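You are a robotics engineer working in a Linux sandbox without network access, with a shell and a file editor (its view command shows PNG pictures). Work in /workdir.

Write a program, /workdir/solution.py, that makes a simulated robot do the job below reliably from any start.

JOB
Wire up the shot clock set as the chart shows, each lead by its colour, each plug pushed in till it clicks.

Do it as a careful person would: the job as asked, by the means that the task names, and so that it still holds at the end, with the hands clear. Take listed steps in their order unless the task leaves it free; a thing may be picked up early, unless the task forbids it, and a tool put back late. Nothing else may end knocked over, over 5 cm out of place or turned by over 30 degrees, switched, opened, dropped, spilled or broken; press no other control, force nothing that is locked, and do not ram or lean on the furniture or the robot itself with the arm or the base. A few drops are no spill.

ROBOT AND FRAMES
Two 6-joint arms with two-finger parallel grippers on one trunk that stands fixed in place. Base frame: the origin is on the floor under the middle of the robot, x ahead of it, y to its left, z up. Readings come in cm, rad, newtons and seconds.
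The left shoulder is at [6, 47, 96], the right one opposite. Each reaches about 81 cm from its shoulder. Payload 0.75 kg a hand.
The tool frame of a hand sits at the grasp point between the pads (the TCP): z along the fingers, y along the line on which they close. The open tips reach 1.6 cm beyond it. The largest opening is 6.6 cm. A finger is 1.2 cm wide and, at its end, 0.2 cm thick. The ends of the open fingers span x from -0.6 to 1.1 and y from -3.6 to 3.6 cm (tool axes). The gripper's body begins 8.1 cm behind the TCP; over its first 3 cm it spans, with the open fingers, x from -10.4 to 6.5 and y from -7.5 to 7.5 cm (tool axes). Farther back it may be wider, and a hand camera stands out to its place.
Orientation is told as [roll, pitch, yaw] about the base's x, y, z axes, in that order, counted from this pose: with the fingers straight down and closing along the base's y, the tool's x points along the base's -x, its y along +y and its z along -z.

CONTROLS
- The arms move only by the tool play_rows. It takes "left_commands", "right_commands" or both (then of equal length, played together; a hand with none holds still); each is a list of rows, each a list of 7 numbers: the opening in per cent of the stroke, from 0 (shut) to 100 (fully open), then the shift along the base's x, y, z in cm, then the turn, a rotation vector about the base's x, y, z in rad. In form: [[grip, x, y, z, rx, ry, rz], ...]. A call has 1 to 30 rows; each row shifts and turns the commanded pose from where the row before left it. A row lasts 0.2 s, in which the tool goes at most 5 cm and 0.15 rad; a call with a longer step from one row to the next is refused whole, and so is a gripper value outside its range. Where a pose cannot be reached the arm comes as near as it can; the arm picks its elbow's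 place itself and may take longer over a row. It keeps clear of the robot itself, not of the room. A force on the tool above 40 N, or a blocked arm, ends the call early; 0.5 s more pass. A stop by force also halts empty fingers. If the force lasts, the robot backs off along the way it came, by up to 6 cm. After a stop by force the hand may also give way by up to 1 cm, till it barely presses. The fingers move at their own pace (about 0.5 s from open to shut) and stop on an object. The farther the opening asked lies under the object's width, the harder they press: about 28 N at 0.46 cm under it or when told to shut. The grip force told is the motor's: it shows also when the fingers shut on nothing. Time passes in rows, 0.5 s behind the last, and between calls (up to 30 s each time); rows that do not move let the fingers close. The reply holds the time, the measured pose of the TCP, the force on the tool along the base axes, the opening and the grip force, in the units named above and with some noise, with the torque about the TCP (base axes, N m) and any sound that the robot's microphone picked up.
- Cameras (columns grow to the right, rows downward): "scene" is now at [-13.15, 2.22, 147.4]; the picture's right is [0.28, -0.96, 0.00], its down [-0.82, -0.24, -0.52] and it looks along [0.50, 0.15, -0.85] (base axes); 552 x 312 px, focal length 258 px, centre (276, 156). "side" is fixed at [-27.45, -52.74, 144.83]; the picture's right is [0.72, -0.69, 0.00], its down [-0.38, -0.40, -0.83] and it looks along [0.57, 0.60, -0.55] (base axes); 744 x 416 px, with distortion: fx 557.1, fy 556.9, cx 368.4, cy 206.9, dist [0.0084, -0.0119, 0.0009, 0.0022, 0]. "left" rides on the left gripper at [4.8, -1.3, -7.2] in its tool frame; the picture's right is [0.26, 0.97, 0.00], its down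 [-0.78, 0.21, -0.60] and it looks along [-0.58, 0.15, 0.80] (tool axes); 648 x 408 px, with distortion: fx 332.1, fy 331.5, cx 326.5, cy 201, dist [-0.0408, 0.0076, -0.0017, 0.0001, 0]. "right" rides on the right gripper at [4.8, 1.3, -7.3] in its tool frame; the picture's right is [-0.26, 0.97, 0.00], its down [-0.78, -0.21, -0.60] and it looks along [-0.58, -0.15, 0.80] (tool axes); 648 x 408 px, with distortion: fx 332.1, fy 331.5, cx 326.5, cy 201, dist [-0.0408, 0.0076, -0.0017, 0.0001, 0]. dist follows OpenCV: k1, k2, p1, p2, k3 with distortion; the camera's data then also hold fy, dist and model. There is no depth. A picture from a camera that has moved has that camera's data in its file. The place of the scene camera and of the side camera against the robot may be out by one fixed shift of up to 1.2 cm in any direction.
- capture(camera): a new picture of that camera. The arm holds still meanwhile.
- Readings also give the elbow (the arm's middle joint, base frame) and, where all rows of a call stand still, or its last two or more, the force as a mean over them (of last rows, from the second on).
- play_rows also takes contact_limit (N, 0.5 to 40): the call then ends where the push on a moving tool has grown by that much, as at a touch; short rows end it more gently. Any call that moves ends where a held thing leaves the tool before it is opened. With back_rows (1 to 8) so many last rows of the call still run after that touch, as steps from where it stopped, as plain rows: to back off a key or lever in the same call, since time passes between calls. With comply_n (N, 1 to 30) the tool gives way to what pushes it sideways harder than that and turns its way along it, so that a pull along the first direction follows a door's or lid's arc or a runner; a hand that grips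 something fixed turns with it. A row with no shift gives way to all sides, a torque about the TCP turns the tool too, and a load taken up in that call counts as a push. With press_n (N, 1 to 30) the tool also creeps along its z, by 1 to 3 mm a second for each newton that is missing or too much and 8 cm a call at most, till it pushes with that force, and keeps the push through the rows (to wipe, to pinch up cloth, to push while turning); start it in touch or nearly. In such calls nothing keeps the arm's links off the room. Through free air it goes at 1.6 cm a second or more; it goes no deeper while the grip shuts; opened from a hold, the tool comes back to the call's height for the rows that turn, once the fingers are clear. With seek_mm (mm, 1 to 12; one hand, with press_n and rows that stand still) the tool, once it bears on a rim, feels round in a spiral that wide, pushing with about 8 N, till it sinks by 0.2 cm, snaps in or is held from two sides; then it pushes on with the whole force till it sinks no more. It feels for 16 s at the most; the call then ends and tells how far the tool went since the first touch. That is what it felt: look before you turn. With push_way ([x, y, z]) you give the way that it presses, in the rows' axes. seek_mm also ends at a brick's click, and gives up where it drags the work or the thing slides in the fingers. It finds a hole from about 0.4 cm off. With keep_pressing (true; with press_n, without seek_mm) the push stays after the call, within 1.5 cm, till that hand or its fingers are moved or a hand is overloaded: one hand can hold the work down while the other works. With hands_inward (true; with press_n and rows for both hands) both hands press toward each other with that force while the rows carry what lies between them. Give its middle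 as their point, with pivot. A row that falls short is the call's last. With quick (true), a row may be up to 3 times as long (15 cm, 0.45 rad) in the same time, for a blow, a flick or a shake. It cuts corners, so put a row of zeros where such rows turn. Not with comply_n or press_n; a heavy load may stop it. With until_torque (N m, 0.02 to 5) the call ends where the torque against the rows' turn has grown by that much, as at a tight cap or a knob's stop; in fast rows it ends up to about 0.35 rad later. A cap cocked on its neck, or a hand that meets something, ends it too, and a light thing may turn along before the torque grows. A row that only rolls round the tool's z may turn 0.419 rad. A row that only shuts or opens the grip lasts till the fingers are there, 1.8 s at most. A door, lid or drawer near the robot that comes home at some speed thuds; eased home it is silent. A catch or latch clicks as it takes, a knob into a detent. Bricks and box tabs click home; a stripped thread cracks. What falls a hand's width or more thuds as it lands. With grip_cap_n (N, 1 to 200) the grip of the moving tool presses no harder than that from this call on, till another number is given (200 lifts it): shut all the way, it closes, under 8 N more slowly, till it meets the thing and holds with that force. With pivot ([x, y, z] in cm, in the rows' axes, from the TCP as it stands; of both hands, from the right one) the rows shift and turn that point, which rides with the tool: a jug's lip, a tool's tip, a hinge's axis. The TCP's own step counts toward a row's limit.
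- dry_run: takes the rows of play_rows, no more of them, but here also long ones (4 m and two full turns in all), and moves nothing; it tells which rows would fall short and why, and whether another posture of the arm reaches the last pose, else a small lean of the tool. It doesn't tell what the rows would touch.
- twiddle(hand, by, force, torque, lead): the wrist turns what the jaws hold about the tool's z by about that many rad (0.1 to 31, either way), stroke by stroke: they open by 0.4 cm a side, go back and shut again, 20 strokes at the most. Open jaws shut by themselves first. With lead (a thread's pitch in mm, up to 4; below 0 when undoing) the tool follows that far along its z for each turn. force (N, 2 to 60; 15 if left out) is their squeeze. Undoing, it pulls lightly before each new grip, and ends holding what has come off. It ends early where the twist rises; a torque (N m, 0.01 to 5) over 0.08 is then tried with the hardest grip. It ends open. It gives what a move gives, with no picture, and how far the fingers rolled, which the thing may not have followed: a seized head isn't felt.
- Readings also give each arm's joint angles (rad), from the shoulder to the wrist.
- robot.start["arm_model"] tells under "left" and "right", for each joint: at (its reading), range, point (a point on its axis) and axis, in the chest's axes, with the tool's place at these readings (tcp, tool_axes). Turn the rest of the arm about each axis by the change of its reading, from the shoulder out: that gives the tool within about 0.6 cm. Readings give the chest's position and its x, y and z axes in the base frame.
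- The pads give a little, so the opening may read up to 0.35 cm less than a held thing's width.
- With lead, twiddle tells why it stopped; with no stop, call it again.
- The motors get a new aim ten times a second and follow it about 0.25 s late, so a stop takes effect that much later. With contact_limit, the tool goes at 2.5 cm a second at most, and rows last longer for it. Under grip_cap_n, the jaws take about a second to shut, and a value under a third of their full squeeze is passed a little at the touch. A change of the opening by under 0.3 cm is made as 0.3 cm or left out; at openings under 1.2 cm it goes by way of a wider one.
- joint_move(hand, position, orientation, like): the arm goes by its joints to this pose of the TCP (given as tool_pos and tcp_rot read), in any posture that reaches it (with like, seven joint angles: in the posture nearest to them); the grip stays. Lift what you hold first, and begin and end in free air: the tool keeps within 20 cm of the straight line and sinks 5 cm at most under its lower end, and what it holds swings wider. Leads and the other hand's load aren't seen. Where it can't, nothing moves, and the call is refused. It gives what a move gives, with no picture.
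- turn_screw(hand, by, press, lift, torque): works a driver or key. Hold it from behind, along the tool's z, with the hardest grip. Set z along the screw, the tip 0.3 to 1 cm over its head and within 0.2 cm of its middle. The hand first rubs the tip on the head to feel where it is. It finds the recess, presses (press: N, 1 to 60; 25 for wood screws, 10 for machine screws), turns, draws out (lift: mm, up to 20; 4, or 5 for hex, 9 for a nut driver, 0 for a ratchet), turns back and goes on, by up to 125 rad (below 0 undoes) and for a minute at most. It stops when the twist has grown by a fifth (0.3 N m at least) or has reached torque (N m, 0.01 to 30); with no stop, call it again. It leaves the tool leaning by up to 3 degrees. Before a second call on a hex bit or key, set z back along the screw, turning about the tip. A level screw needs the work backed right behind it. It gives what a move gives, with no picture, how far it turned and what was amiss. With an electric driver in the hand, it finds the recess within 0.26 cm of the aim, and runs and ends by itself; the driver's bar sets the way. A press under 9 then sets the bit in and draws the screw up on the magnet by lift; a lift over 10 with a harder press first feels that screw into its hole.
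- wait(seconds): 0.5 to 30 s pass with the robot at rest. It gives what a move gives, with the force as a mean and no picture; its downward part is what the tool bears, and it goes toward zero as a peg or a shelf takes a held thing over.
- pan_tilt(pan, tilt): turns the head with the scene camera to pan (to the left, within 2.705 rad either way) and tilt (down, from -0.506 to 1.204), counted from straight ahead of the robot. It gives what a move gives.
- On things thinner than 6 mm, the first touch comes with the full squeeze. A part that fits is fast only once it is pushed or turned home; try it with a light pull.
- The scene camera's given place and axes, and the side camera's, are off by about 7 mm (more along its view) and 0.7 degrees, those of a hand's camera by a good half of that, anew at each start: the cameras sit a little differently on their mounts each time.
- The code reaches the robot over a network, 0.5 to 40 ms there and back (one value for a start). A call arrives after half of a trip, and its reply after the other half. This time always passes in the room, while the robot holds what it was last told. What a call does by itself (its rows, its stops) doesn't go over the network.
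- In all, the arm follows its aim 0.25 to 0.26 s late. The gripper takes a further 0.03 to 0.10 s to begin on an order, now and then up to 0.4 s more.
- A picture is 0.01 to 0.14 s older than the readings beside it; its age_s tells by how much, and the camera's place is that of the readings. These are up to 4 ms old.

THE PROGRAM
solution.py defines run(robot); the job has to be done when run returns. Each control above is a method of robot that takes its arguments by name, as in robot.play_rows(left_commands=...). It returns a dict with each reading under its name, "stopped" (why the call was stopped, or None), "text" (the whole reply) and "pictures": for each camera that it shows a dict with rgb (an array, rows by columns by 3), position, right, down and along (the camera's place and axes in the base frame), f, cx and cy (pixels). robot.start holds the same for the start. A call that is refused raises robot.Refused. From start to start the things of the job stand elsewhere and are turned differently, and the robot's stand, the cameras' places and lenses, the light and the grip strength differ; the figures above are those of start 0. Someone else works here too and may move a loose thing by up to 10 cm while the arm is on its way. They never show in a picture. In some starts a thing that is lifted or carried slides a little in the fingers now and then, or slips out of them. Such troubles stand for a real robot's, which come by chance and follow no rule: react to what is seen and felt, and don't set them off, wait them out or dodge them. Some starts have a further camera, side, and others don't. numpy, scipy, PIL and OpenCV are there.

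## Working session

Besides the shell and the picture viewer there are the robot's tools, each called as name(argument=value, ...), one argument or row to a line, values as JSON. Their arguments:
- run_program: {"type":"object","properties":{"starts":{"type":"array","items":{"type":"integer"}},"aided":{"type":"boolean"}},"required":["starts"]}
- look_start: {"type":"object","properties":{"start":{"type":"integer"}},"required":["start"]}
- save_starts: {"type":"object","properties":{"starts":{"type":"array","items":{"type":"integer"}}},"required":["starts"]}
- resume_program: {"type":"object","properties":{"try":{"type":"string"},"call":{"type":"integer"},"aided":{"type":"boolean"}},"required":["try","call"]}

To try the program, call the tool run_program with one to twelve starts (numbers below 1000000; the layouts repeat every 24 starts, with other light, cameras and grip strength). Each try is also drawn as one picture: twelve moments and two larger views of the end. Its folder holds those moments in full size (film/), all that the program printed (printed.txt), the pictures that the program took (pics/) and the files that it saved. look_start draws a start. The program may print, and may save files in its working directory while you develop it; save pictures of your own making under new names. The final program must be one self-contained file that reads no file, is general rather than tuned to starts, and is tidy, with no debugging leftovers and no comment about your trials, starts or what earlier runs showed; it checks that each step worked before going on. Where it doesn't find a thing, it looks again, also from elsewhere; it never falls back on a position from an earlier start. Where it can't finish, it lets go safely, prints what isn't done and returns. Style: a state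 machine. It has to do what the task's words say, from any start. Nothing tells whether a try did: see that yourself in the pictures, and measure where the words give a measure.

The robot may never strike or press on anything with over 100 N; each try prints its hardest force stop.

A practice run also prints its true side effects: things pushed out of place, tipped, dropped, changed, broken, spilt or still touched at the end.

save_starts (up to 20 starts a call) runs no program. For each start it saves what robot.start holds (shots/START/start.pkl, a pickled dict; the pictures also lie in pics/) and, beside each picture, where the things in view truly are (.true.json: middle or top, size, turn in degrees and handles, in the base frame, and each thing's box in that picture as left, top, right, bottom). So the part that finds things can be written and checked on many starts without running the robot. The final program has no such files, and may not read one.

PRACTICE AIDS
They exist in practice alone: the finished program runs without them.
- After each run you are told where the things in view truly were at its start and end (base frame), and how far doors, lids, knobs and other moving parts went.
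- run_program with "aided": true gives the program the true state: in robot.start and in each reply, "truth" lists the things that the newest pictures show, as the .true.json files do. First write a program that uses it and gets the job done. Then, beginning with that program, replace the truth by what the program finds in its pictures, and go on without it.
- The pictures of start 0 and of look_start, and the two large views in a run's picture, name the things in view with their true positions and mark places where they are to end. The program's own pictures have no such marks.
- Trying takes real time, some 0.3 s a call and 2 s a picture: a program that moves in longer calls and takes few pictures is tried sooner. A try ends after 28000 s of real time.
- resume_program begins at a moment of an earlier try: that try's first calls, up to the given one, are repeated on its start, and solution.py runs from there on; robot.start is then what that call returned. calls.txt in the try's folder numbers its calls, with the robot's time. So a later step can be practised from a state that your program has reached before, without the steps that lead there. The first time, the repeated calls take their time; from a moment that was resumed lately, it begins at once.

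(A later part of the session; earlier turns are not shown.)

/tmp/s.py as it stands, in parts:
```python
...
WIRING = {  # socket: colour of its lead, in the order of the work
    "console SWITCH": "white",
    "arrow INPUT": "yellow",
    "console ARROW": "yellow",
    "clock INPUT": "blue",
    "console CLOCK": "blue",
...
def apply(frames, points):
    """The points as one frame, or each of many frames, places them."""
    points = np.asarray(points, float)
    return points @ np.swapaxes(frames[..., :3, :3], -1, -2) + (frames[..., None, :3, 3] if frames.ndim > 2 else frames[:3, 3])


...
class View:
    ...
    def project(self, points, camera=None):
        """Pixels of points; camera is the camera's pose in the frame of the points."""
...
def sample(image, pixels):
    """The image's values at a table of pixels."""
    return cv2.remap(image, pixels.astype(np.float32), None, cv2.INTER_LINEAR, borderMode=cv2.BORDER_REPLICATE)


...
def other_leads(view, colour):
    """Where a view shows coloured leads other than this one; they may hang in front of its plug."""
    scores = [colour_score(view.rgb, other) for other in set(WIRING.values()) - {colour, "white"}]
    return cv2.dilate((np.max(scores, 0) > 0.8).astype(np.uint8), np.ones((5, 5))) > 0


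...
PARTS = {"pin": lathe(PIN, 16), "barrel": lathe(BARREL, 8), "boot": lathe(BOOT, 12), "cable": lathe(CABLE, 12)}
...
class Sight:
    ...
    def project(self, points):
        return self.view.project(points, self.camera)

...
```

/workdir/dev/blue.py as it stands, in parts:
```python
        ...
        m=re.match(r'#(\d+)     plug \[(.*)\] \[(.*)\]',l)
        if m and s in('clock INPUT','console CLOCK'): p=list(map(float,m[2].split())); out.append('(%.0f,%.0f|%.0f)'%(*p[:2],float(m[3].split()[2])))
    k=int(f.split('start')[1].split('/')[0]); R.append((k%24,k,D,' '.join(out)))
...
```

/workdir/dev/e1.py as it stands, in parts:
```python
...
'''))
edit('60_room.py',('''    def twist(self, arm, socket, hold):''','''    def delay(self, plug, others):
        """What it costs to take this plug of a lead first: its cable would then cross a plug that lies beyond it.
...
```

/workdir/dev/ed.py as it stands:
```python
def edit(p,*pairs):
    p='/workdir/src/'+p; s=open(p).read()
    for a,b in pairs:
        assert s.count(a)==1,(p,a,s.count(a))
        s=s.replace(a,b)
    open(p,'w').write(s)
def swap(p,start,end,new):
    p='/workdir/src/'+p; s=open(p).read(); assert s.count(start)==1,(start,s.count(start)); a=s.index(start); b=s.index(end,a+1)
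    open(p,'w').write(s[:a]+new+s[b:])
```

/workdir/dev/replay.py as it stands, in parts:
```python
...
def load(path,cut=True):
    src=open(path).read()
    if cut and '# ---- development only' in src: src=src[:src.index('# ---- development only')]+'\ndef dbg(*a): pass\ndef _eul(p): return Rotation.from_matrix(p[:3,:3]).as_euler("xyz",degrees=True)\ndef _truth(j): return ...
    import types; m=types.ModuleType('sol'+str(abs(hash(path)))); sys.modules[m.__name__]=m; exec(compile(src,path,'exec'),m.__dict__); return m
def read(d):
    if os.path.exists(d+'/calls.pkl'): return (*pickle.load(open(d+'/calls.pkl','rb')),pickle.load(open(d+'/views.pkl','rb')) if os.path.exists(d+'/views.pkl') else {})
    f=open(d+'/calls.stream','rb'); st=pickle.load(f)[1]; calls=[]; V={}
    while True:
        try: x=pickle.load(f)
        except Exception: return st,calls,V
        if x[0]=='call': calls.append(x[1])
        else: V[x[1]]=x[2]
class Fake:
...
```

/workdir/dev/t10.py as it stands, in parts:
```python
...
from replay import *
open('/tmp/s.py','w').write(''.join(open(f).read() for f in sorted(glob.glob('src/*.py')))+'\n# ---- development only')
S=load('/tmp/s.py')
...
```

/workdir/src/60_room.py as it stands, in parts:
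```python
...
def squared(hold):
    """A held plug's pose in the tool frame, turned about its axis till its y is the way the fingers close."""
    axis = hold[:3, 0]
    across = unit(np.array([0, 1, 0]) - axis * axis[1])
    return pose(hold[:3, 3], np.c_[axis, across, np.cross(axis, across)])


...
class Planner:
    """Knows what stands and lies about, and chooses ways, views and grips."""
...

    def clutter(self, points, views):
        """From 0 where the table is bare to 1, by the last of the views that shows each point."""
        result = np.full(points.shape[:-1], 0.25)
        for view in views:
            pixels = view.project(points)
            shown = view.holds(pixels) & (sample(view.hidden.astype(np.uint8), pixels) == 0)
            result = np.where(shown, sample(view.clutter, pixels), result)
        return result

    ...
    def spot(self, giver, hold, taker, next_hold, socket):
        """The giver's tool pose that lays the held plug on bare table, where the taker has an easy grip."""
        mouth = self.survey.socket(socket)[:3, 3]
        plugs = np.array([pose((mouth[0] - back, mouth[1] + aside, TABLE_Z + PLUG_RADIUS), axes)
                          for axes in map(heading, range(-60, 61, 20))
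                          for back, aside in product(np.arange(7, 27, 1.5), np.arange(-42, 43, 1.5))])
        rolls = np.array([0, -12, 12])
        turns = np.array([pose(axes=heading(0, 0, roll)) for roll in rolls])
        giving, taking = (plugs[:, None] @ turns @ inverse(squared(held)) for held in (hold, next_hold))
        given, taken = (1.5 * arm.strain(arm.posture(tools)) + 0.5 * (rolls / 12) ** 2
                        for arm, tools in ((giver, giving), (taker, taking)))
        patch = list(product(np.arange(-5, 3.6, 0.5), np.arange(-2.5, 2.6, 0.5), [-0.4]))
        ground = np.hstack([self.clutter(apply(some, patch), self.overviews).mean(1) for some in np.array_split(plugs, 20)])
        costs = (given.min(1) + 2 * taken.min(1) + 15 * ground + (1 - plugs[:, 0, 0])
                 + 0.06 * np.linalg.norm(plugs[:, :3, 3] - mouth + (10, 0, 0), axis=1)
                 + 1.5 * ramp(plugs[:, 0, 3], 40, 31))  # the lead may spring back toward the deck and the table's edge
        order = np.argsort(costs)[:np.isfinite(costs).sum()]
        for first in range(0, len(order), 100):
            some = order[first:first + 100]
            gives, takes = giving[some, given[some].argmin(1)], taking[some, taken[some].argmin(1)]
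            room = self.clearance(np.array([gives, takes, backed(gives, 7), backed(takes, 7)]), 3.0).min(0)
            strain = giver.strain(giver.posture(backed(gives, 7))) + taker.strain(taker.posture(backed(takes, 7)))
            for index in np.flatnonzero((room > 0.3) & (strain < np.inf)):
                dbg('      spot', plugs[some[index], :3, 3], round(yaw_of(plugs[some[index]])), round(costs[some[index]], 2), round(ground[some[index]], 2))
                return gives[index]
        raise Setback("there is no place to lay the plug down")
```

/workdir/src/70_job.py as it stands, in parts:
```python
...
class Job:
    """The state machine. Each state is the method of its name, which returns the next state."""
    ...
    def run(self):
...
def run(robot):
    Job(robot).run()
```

View /workdir/runs/039_start237/film.png

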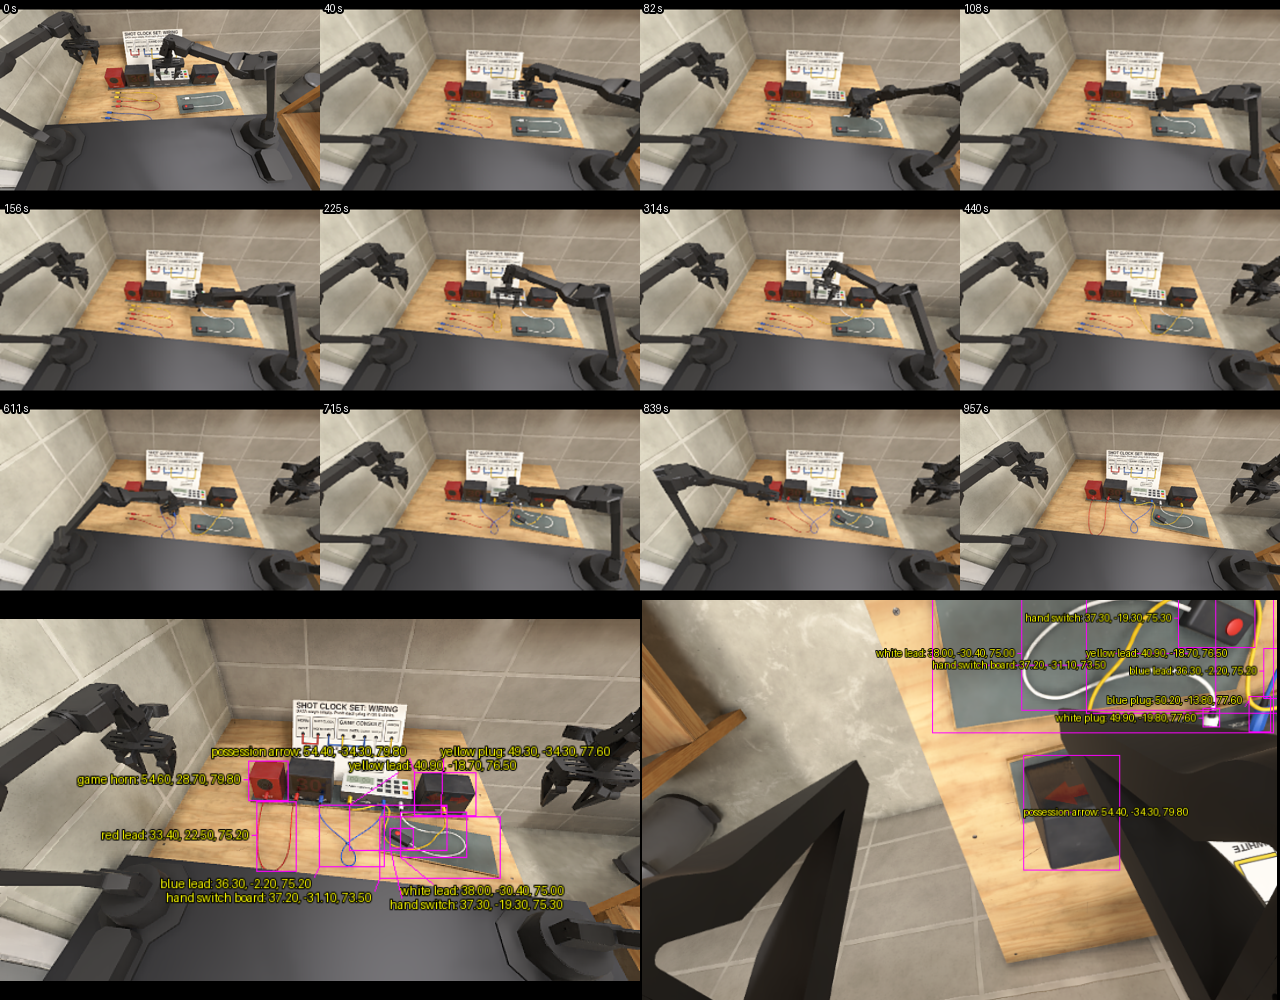

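```bash
cd /workdir && cat > dev/pics.py <<'E'
import sys,glob,cv2,numpy as np
d,cols,sc=sys.argv[1],int(sys.argv[2]),float(sys.argv[3]); lo,hi=int(sys.argv[4]),int(sys.argv[5])
F=[f for f in sorted(glob.glob(d+'/pics/*.png')) if lo<=int(f.split('/')[-1][:3])<=hi]
ims=[]
for f in F:
    im=cv2.resize(cv2.imread(f)[::-1,::-1],(int(648*sc),int(408*sc)),interpolation=cv2.INTER_AREA); cv2.putText(im,f.split('/')[-1][:-4],(4,20),0,.7,(0,255,0),2); ims.append(im)
while len(ims)%cols: ims.append(ims[0]*0)
cv2.imwrite('dev/a.png',np.vstack([np.hstack(ims[j:j+cols]) for j in range(0,len(ims),cols)]))
E
python3 dev/pics.py runs/039_start237 3 0.8 364 418; cat runs/039_start237/pics/395_right.json | head -c 600; echo; cat src/50_arm.py
```

```text
{"position": [29.55, 4.17, 84.93], "right": [0.6146, 0.7729, 0.1581], "down": [0.2239, -0.3631, 0.9044], "along": [0.7564, -0.5205, -0.3962], "f": 332.1, "cx": 326.5, "cy": 201.0, "fy": 331.5, "dist": [-0.0408, 0.0076, -0.0017, 0.0001, 0], "model": "radial", "age_s": 0.032}
# ---------------------------------------------------------------------------- the arms

class Setback(Exception):
    """A step did not work."""


class Hindrance(Setback):
    """Something held an arm back."""


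class Chain:
    """The kinematics of an arm with a base turn, a shoulder, an elbow and a ball wrist. Takes many poses at once."""

    def __init__(self, model, chest):
        self.moving = [i for i, axis in enumerate(model["axis"]) if np.any(axis)]
        self.given, self.limits, points, axes = (np.array(model[key])[self.moving] for key in ("at", "range", "point", "axis"))
        self.points, self.axes = points + chest, unit(axes)
        self.twists = np.array([pose(np.cross(point, axis), cross_matrix(axis)) for point, axis in zip(self.points, self.axes)])
        self.twists[:, 3] = 0
        self.tool = pose(np.add(model["tcp"], chest), Rotation.from_matrix(np.transpose(model["tool_axes"])).as_matrix())

    def links(self, joints):
        """How each link has moved from where the model gives it."""
        angles = (joints - self.given)[..., None, None]
        moves = np.eye(4) + np.sin(angles) * self.twists + (1 - np.cos(angles)) * (self.twists @ self.twists)
        for i in range(1, 6):
            moves[..., i, :, :] = moves[..., i - 1, :, :] @ moves[..., i, :, :]
        return moves

    def forward(self, joints):
        return self.links(joints)[..., 5, :, :] @ self.tool

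    def jacobian(self, joints):
        """The tool's pose, and its step per rad of each joint."""
        links = self.links(joints)
        tool = links[..., 5, :, :] @ self.tool
        axes = (links[..., :3, :3] @ self.axes[..., None])[..., 0]
        points = (links[..., :3, :3] @ self.points[..., None])[..., 0] + links[..., :3, 3]
        return tool, np.swapaxes(np.concatenate([np.cross(axes, tool[..., None, :3, 3] - points), axes], -1), -1, -2)

    def posture(self, goals):
        """The joints for a tool pose, with the elbow up and the wrist bent forward. Out of reach, the arm is straight."""
        shoulder, elbow, wrist = self.points[[1, 2, 4]]
        ahead = np.cross(self.axes[1], (0, 0, 1))
        upper, fore = (complex(limb @ ahead, limb[2]) for limb in (elbow - shoulder, wrist - elbow))
        span = (goals @ np.r_[apply(inverse(self.tool), wrist), 1])[..., :3] - shoulder
        level = span[..., 0] + 1j * span[..., 1]
        target = np.abs(level) + 1j * span[..., 2]
        bend = np.arccos(np.clip((np.abs(target) ** 2 - abs(upper) ** 2 - abs(fore) ** 2) / abs(2 * upper * fore), -1, 1))
        joints = np.zeros(span.shape[:-1] + (6,))
        joints[..., 0] = self.given[0] + self.axes[0, 2] * np.angle(level / complex(*ahead[:2]))
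        joints[..., 1] = self.given[1] + np.angle(upper * (abs(upper) + abs(fore) * np.exp(-1j * bend)) / target)
        joints[..., 2] = self.given[2] + bend - np.angle(upper / fore)
        straight, jacobian = self.jacobian(joints)
        roll, pitch = jacobian[..., 3:, 3], jacobian[..., 3:, 4]
        basis = np.stack([roll, pitch, np.cross(roll, pitch)], -2)
        rest = basis @ goals[..., :3, :3] @ np.swapaxes(basis @ straight[..., :3, :3], -1, -2)
        joints[..., 3] = np.arctan2(rest[..., 1, 0], -rest[..., 2, 0])
        joints[..., 4] = np.arccos(rest[..., 0, 0].clip(-1, 1))
        joints[..., 5] = np.arctan2(rest[..., 0, 1], rest[..., 0, 2])
        return joints

    def refine(self, joints, goal):
        """The joints close to the given ones that bring the tool exactly to the goal."""
        weights = np.repeat([1.0, 20.0], 3)
        for _ in range(4):
            tool, jacobian = self.jacobian(joints)
            jacobian, miss = jacobian * weights[:, None], difference(goal, tool) * weights
            joints = joints + np.linalg.solve(jacobian.T @ jacobian + 0.1 * np.eye(6), jacobian.T @ miss)
        return joints

    def sweep(self, start, end):
        """A path on which the wrist's joints turn evenly and the others keep the tool on a straight line if they can."""
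        places = self.forward(np.array([start, end]))[:, :3, 3]
        count = 2 + int(max(np.linalg.norm(places[1] - places[0]) / 2.5, np.abs(end - start).max() / 0.1))
        even, line = np.linspace(start, end, count), np.linspace(*places, count)
        path = even.copy()
        for _ in range(6):
            tools, jacobians = self.jacobian(path)
            misses = line - tools[:, :3, 3]
            path[:, :3] += (np.linalg.pinv(jacobians[:, :3, :3]) @ misses[..., None])[..., 0].clip(-0.2, 0.2)
        return path if np.abs(misses).max() < 0.05 and path[:, 2].min() > min(0.5, even[:, 2].min() - 0.05) else even


class Arm:
    """One arm. Its joints are as they are read; its poses are true ones, with the joints' offsets allowed for."""

    STROKE = 6.6
    FRICTION = np.radians([0.14, 0.6, 0.43, 0.2, 0.2, 0.2])  # how far each joint trails its aim
    STIFFNESS = np.array([5800, 26500, 26000, 7000, 18000, 6000])  # N cm per rad
    EASE = np.radians([20, 20, 25, 35, 16, 25])  # within this of its bounds, a joint counts as strained

    def __init__(self, robot, side, survey):
        self.robot, self.side, self.survey = robot, side, survey
        self.chain = Chain(robot.start["arm_model"][side], np.array(robot.start["chest position"]))
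        self.bounds = self.chain.limits + np.radians([7, -7])
        self.bounds[2], self.bounds[4, 0] = np.radians([25, 158]), np.radians(11)
        self.read(robot.start)
        self.aim = self.joints  # the joints of the commanded pose
        self.wanted = self.joints  # the joints that the last move was to reach
        self.lean = np.zeros(6)  # which way each joint went last, from -1 to 1
        self.bias = np.zeros(6)  # how far the aim must lead for a joint without friction
        self.grip = 100.0
        self.clicked = False
        self.nominal_mount = inverse(self.chain.forward(self.joints)) @ View(robot.start["pictures"][side]).pose
        self.mount = self.nominal_mount

    def read(self, reply):
        axes = Rotation.from_euler("xyz", reply[self.side + "_tcp_rot"]).as_matrix() @ FINGERS_DOWN
        told = np.array(reply[self.side + "_joint angles"])[self.chain.moving]
        self.joints = self.chain.refine(told, pose(reply[self.side + "_tool_pos"], axes))
        self.opening = reply[self.side + "_gripper_width"]

    @property
    def offsets(self):
        return self.survey.state[self.survey.JOINTS[self.side]]

    @property
    def tool(self):
        return self.place(self.joints)

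    def place(self, joints):
        return self.chain.forward(joints + self.offsets)

    def posture(self, tools):
        return self.chain.posture(tools) - self.offsets

    def strain(self, joints, grace=0.0):
        """0 for an easy posture, more near a limit or a straight elbow or wrist, infinite past the bounds and the grace."""
        room = np.minimum(joints - self.bounds[:, 0], self.bounds[:, 1] - joints)
        strains = np.square(ramp(room, self.EASE, 0)) + 2 * np.square(ramp(room, 0.07, -0.09))
        return np.where(room.min(-1) > -grace, strains.sum(-1), np.inf)

    def look(self):
        view = View(self.robot.capture(camera=self.side)["pictures"][self.side])
        self.joints = view.joints = self.chain.refine(self.joints, view.pose @ inverse(self.nominal_mount))
        view.pose = self.tool @ self.mount
        fingers = finger_solids(self.opening)
        view.fingers = view.outline(fingers, self.mount, grow=2)
        view.near_finger = view.outline([fingers[int(self.mount[1, 3] > 0)]], self.mount, grow=2)
        return view

    def play(self, steps):
        reply = self.robot.play_rows(**{self.side + "_commands": [[self.grip, *map(float, step)] for step in steps]})
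        self.read(reply)
        self.clicked |= any(sound in str(reply.get("heard")) for sound in ("snap", "click"))
        if reply["stopped"] or "out of reach" in reply["text"]:
            self.aim = self.wanted = self.joints
            raise Hindrance(f"the {self.side} arm did not finish its move: {reply['stopped'] or 'out of reach'}")

    def set_opening(self, opening):
        self.grip = float(np.clip(100 * opening / self.STROKE, 0, 100))
        self.play(np.zeros((2, 6)))

    def steer(self, aims, pace):
        """Takes the commanded pose through the poses of these joints, by at most pace in a row."""
        steps, poses = [], self.chain.forward(np.array([self.aim, *aims]))
        for here, there in zip(poses, poses[1:]):
            step = difference(there, here)
            count = int(np.ceil(max(np.linalg.norm(step[:3]) / pace, np.linalg.norm(step[3:]) / 0.14, 1e-6)))
            steps += [step / count] * count
        steps.append(np.zeros(6))
        for first in range(0, len(steps), 30):
            self.play(steps[first:first + 30])
        self.aim = aims[-1]

    def give(self, joints, force):
        """How far the joints' aims must lead for the tool to push with a force."""
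        return np.asarray(force, float) @ self.chain.jacobian(joints + self.offsets)[1][..., :3, :] / self.STIFFNESS

    def drive(self, path, pace, force=(0, 0, 0)):
        """Goes along a path of joints, with the aims leading for friction and for a push."""
        leans = np.tanh(np.diff(path, axis=0) / 0.001)
        aims = []
        for i, lean in enumerate(leans):
            reverses = bool(np.any(force)) and (i == 0 or np.abs(lean - leans[i - 1]).max() > 1.5)
            aims += [joints + self.FRICTION * lean for joints in path[i if reverses else i + 1:i + 2]]
        self.wanted, self.lean = path[-1], leans[-1]
        self.steer(aims + self.bias + self.give(np.array(aims), force), pace)

    def follow(self, path, pace=3.0, gain=0.4):
        """Goes along a path through free air, checks that it got there, and learns from what it missed."""
        self.drive(path, pace)
        miss = difference(self.place(self.wanted), self.tool)
        dbg('    follow', self.side, len(path), np.degrees(self.joints).round(), 'miss', miss[:3], np.degrees(self.wanted - self.joints))
        if np.linalg.norm(miss[:3]) > 2.2 or np.linalg.norm(miss[3:]) > 0.1:
            self.aim, self.wanted = self.joints + self.bias + self.FRICTION * self.lean, self.joints
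            raise Hindrance(f"the {self.side} arm fell short")
        self.bias += gain * np.clip(self.wanted - self.joints, -0.015, 0.015)

    def reach(self, tool):
        """The joints for a pose close by."""
        joints = self.posture(tool)
        if joints[2] < 0.3 or joints[4] < 0.07 or np.abs(joints - self.joints).max() > 1.5:
            raise Setback(f"the {self.side} arm cannot go on from its posture")
        return joints

    def glide(self, tool, pace=2.0):
        self.follow(self.chain.sweep(self.joints, self.reach(tool)), pace)

    def creep(self, tool, gain=0.7):
        """A short step that goes on from the last one and makes good what that one missed."""
        joints = self.reach(tool)
        lean = np.where(np.abs(joints - self.joints) > 0.002, np.sign(joints - self.joints), self.lean)
        lead = self.aim - self.wanted + gain * (self.wanted - self.joints).clip(-0.02, 0.02)
        lead += 0.6 * self.FRICTION * (lean - self.lean)
        self.wanted, self.lean = joints, lean
        self.steer([joints + lead], 0.6)
        dbg('    creep', self.side, difference(tool, self.tool)[:3], np.degrees(self.wanted - self.joints))

    def relax(self):
        """Stays where it is, without pushing."""
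        self.wanted, self.lean = self.joints, np.zeros(6)
        self.steer([self.joints + self.bias], 1.0)
```

View /workdir/dev/a.png

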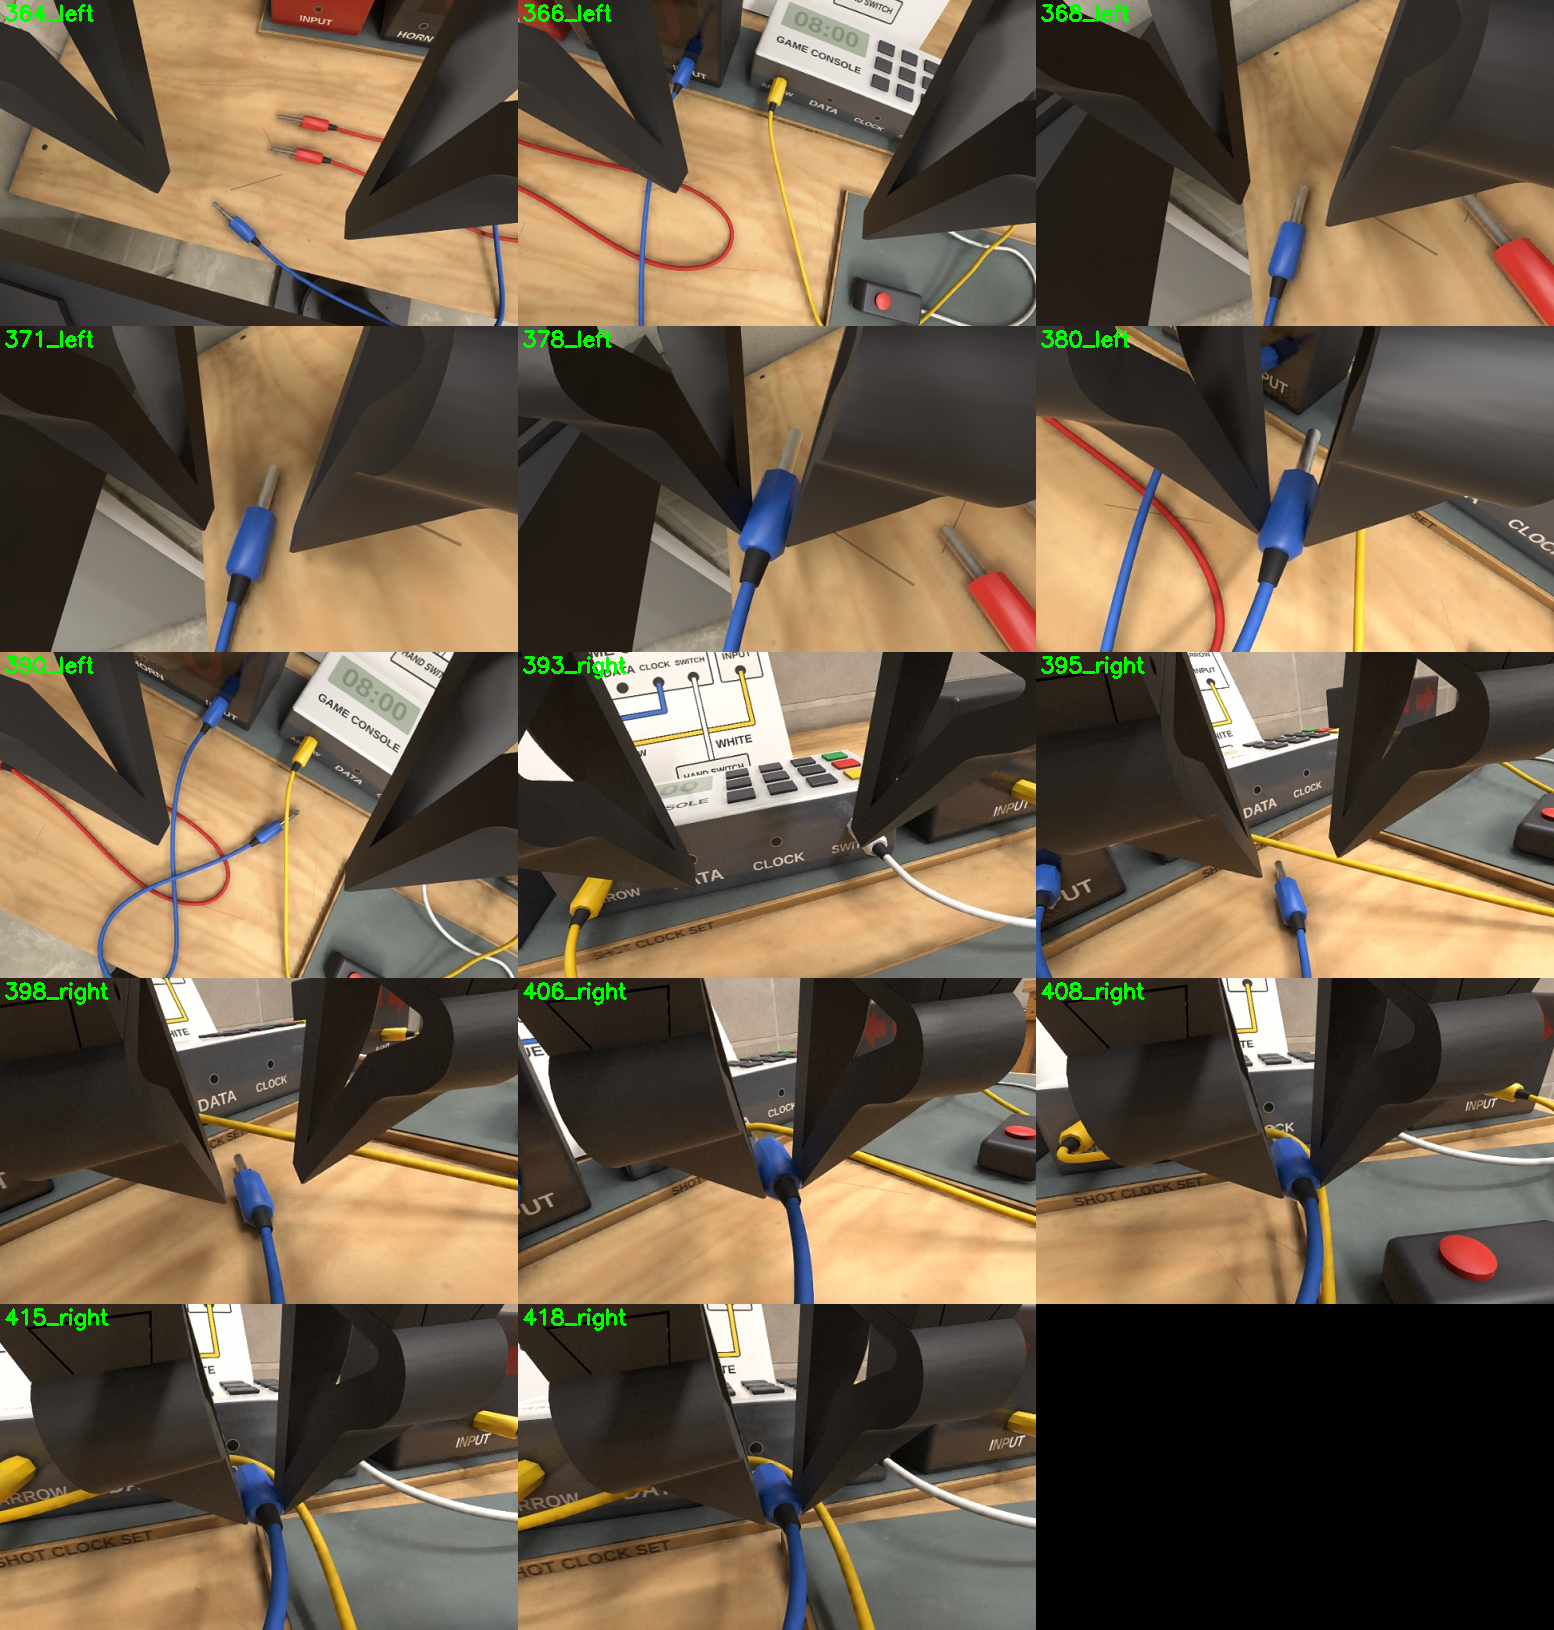

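View /workdir/dev/a1.png

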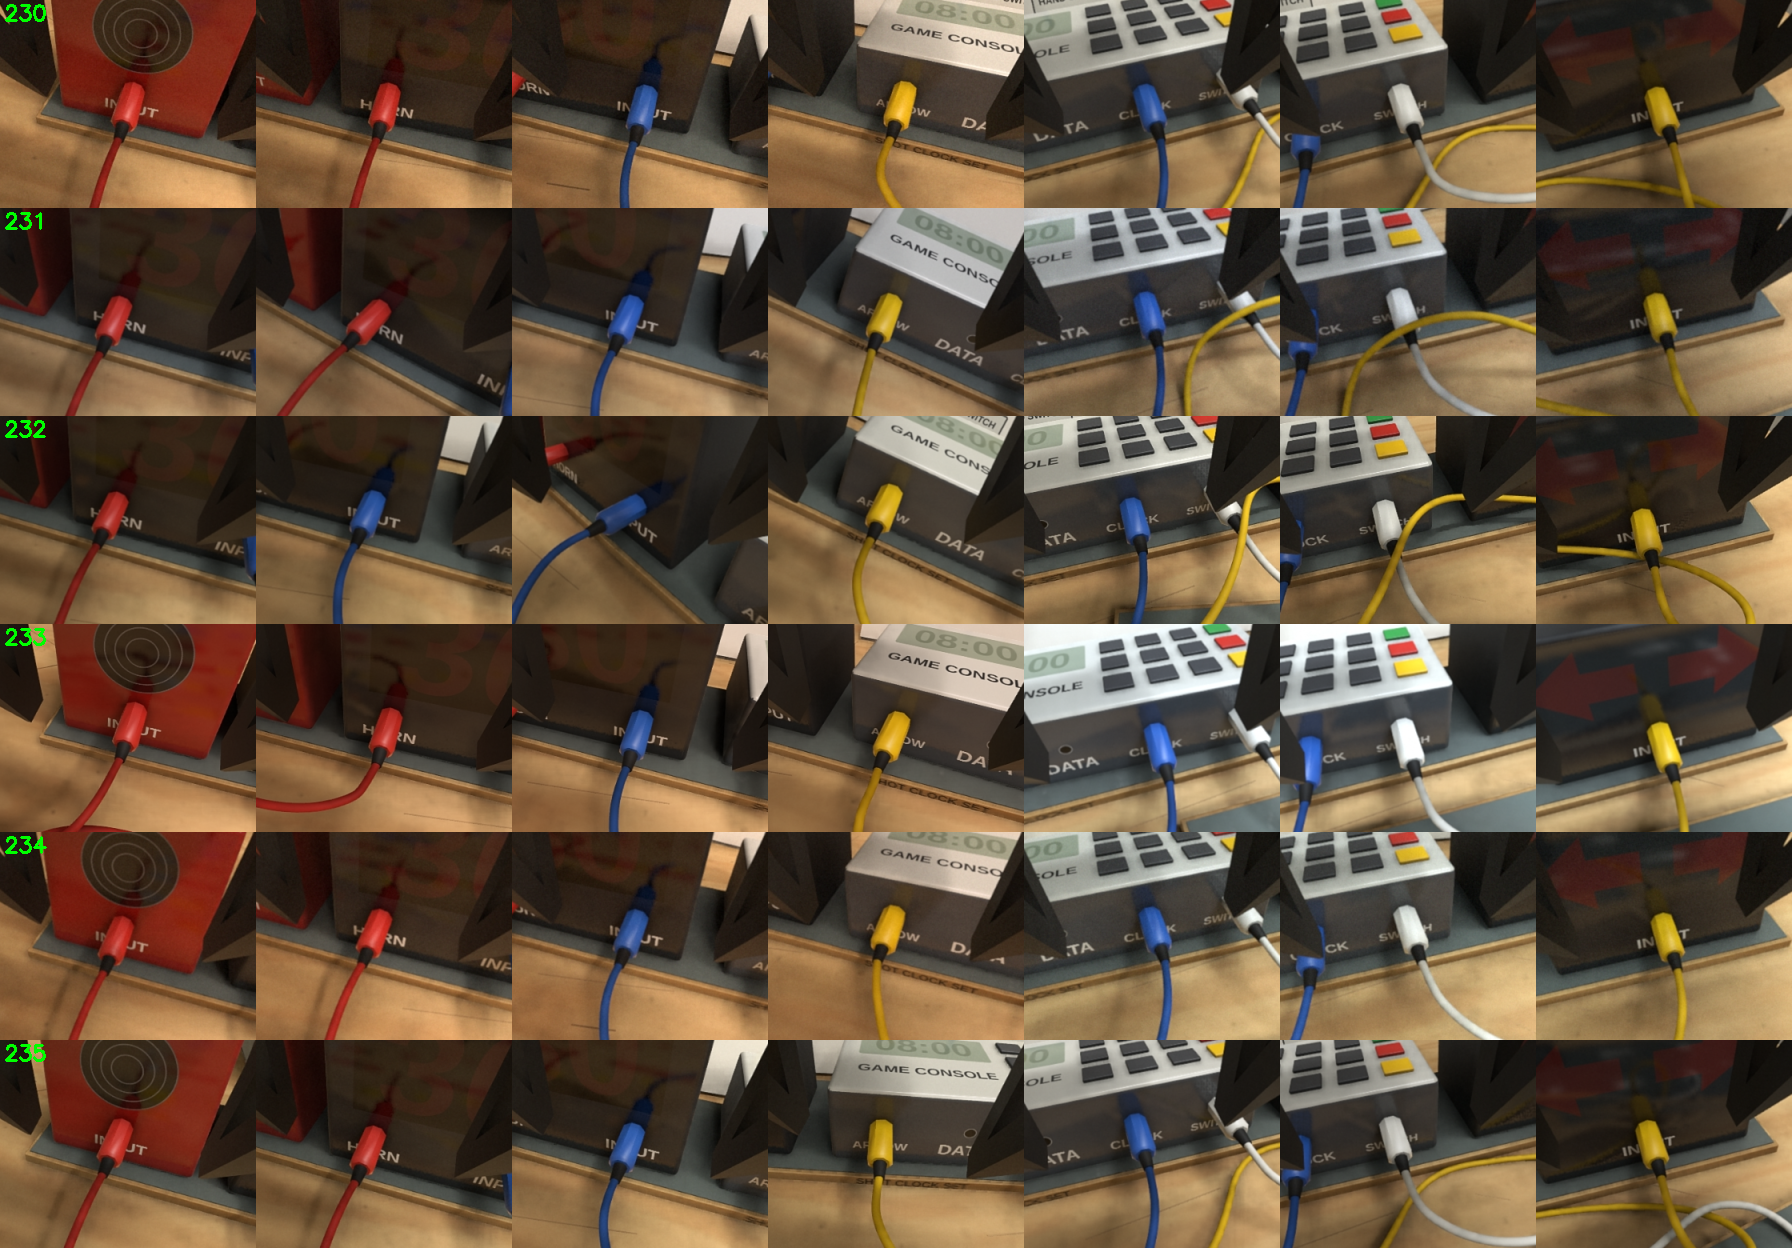

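View /workdir/dev/a2.png

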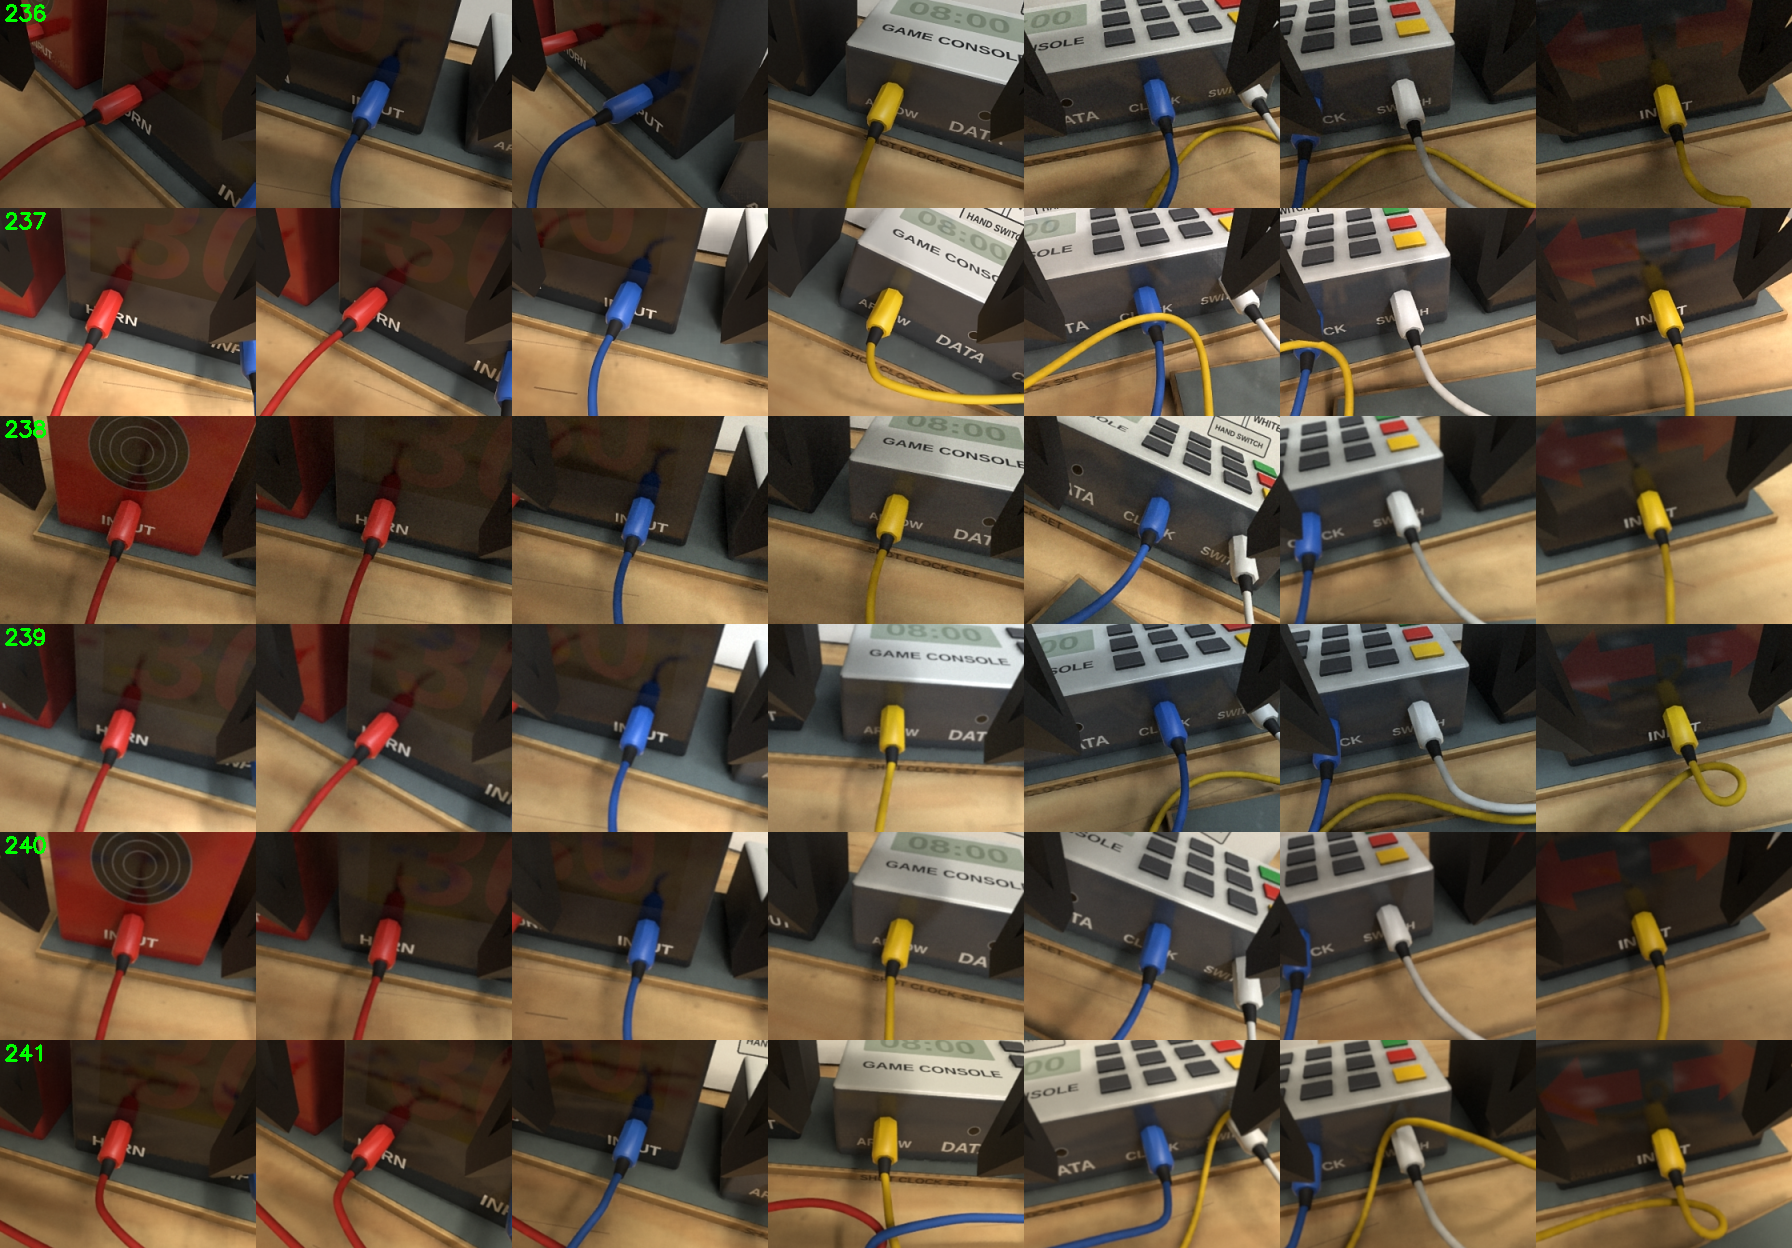

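```bash
cd /workdir && python3 dev/pics.py runs/039_start240 4 0.65 95 150; grep -n -v "play_rows$\|capture$" runs/039_start240/calls.txt | head
```

```text
3:3 7.6 s pan_tilt
```

View /workdir/dev/a.png

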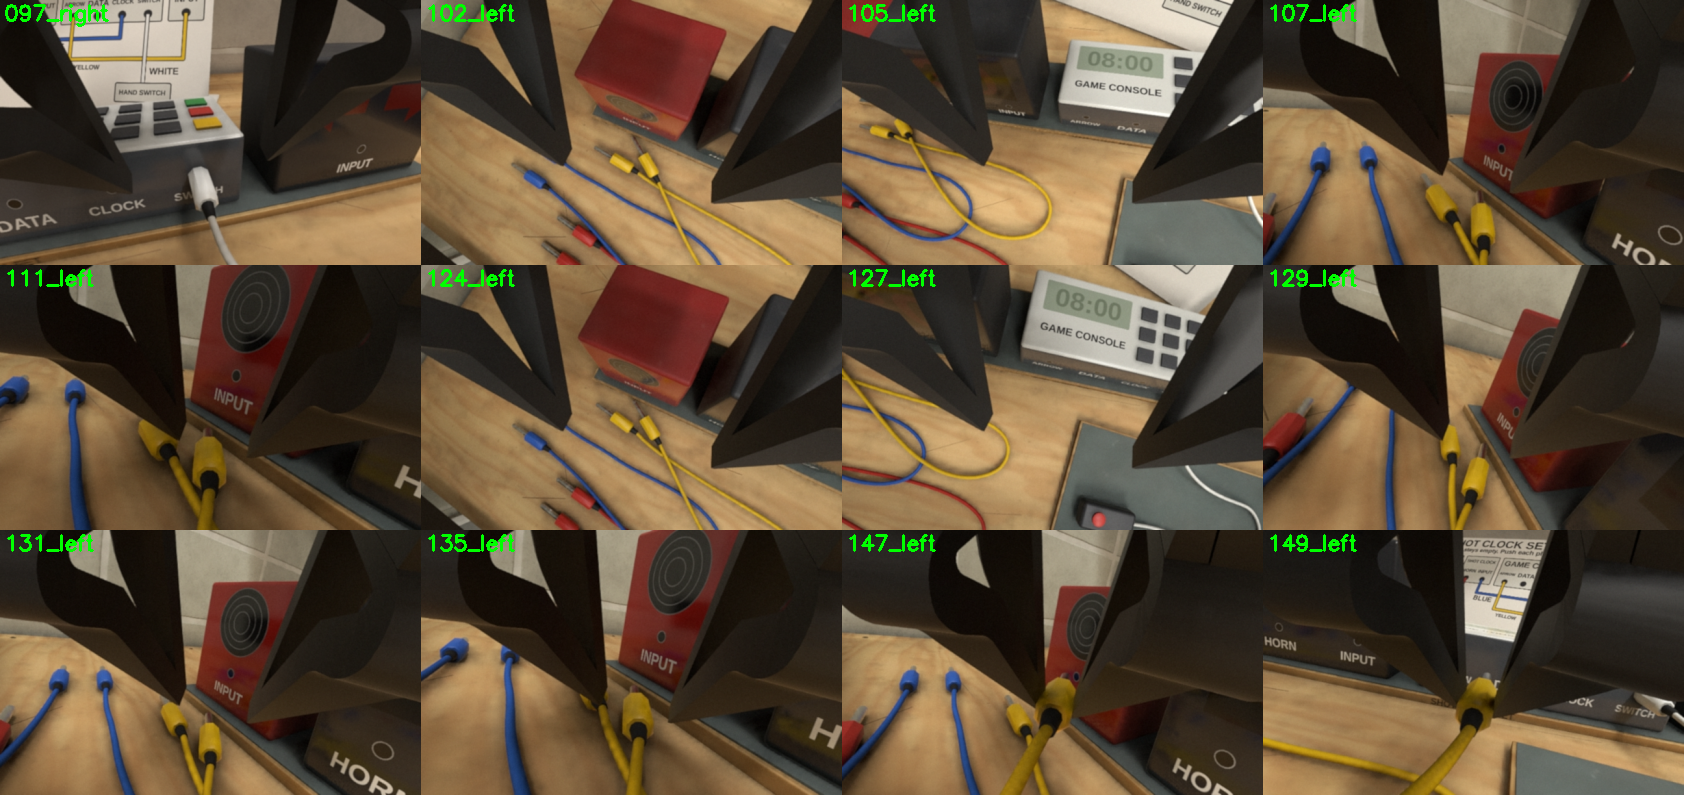

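```bash
cd /workdir && mkdir -p old/src_v9 && cp src/* old/src_v9/ && python3 - <<'E'
import sys; sys.path.insert(0,'dev')
from ed import *
edit('60_room.py',
('''    def clutter(self, points, views):
        """From 0 where the table is bare to 1, by the last of the views that shows each point."""
''','''    def clutter(self, points, views, image=lambda view: view.clutter):
        """From 0 where the table is bare to 1, by an image of the last of the views that shows each point."""
'''),
("sample(view.clutter, pixels), result)","sample(image(view), pixels), result)"),
('''        costs = (given.min(1) + 2 * taken.min(1) + 15 * ground + (1 - plugs[:, 0, 0])
''','''        over_pin = apply(plugs, list(product(np.arange(-1, 4.1, 0.25), [0], (-0.4, 1, 2.5))))  # it would hook a cable there
        cables = self.clutter(over_pin, self.overviews, lambda view: np.float32(other_leads(view, WIRING[socket])))
        costs = (given.min(1) + 2 * taken.min(1) + 15 * ground + HOOK * (cables.max(1) > 0.5) + (1 - plugs[:, 0, 0])
'''))
E
cat > dev/t11.py <<'E'
import sys,re,glob,time; sys.path.insert(0,'dev')
from replay import *
p='/tmp/s%d.py'%os.getpid()
open(p,'w').write(''.join(open(f).read() for f in sorted(glob.glob('src/*.py')))+'\n# ---- development only')
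S=load(p); cv2.setNumThreads(1)
spot=S.Planner.spot
class Stop(Exception): pass
def both(s,giver,hold,taker,nh,socket):
    R=[]
    for S.HOOK in (0,2.5):
        log=[]; S.dbg=lambda *a: log.append(a[1:]); t=spot(s,giver,hold,taker,nh,socket); R.append((t,log[-1]))
    S.dbg=lambda *a: None
    if J.hold is not None:
        same=np.allclose(R[0][0],R[1][0]); print(d,F.i,socket,R[0][1],'same' if same else R[1][1],flush=True)
        if not same or socket=='console CLOCK':
            v=s.overviews[-1]; im=np.ascontiguousarray(v.rgb[...,::-1].astype(np.uint8))
            for (t,_),c in zip(R,((255,0,255),(0,255,0))):
                for part in S.PARTS.values(): cv2.polylines(im,[cv2.convexHull(v.project(S.apply(t@S.squared(hold),part)).astype(np.int32))],True,c,1)
            im=np.ascontiguousarray(im[::-1,::-1]); cv2.putText(im,d[-3:]+' '+socket,(4,24),0,.8,(0,255,0),2)
            cv2.imwrite('/tmp/spot_%s_%s_%d.png'%('same' if same else 'diff',d[-3:],F.i),im)
        if socket=='console CLOCK': raise Stop
    return R[0][0]
S.Planner.spot=both
for d in sys.argv[1:]:
    F=Fake(d); J=S.Job(F)
    try: J.run()
    except Stop: pass
    except (AssertionError,IndexError) as e: print(d,'diverged',e,flush=True)
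E
export OMP_NUM_THREADS=1 OPENBLAS_NUM_THREADS=1
python3 dev/t11.py runs/036_start{165,160,161,164,167,175} > /tmp/a.txt 2>&1 &
python3 dev/t11.py runs/036_start{177,179,180,166} runs/035_start{150,154} > /tmp/b.txt 2>&1; wait; cat /tmp/a.txt /tmp/b.txt | sed 's/np.float[36][24]//g; s/array//g'
```

```text
Still running in the background as job /tmp/bash_jobs.1000/0e8aaf83a9f0 (pid 7529).
```

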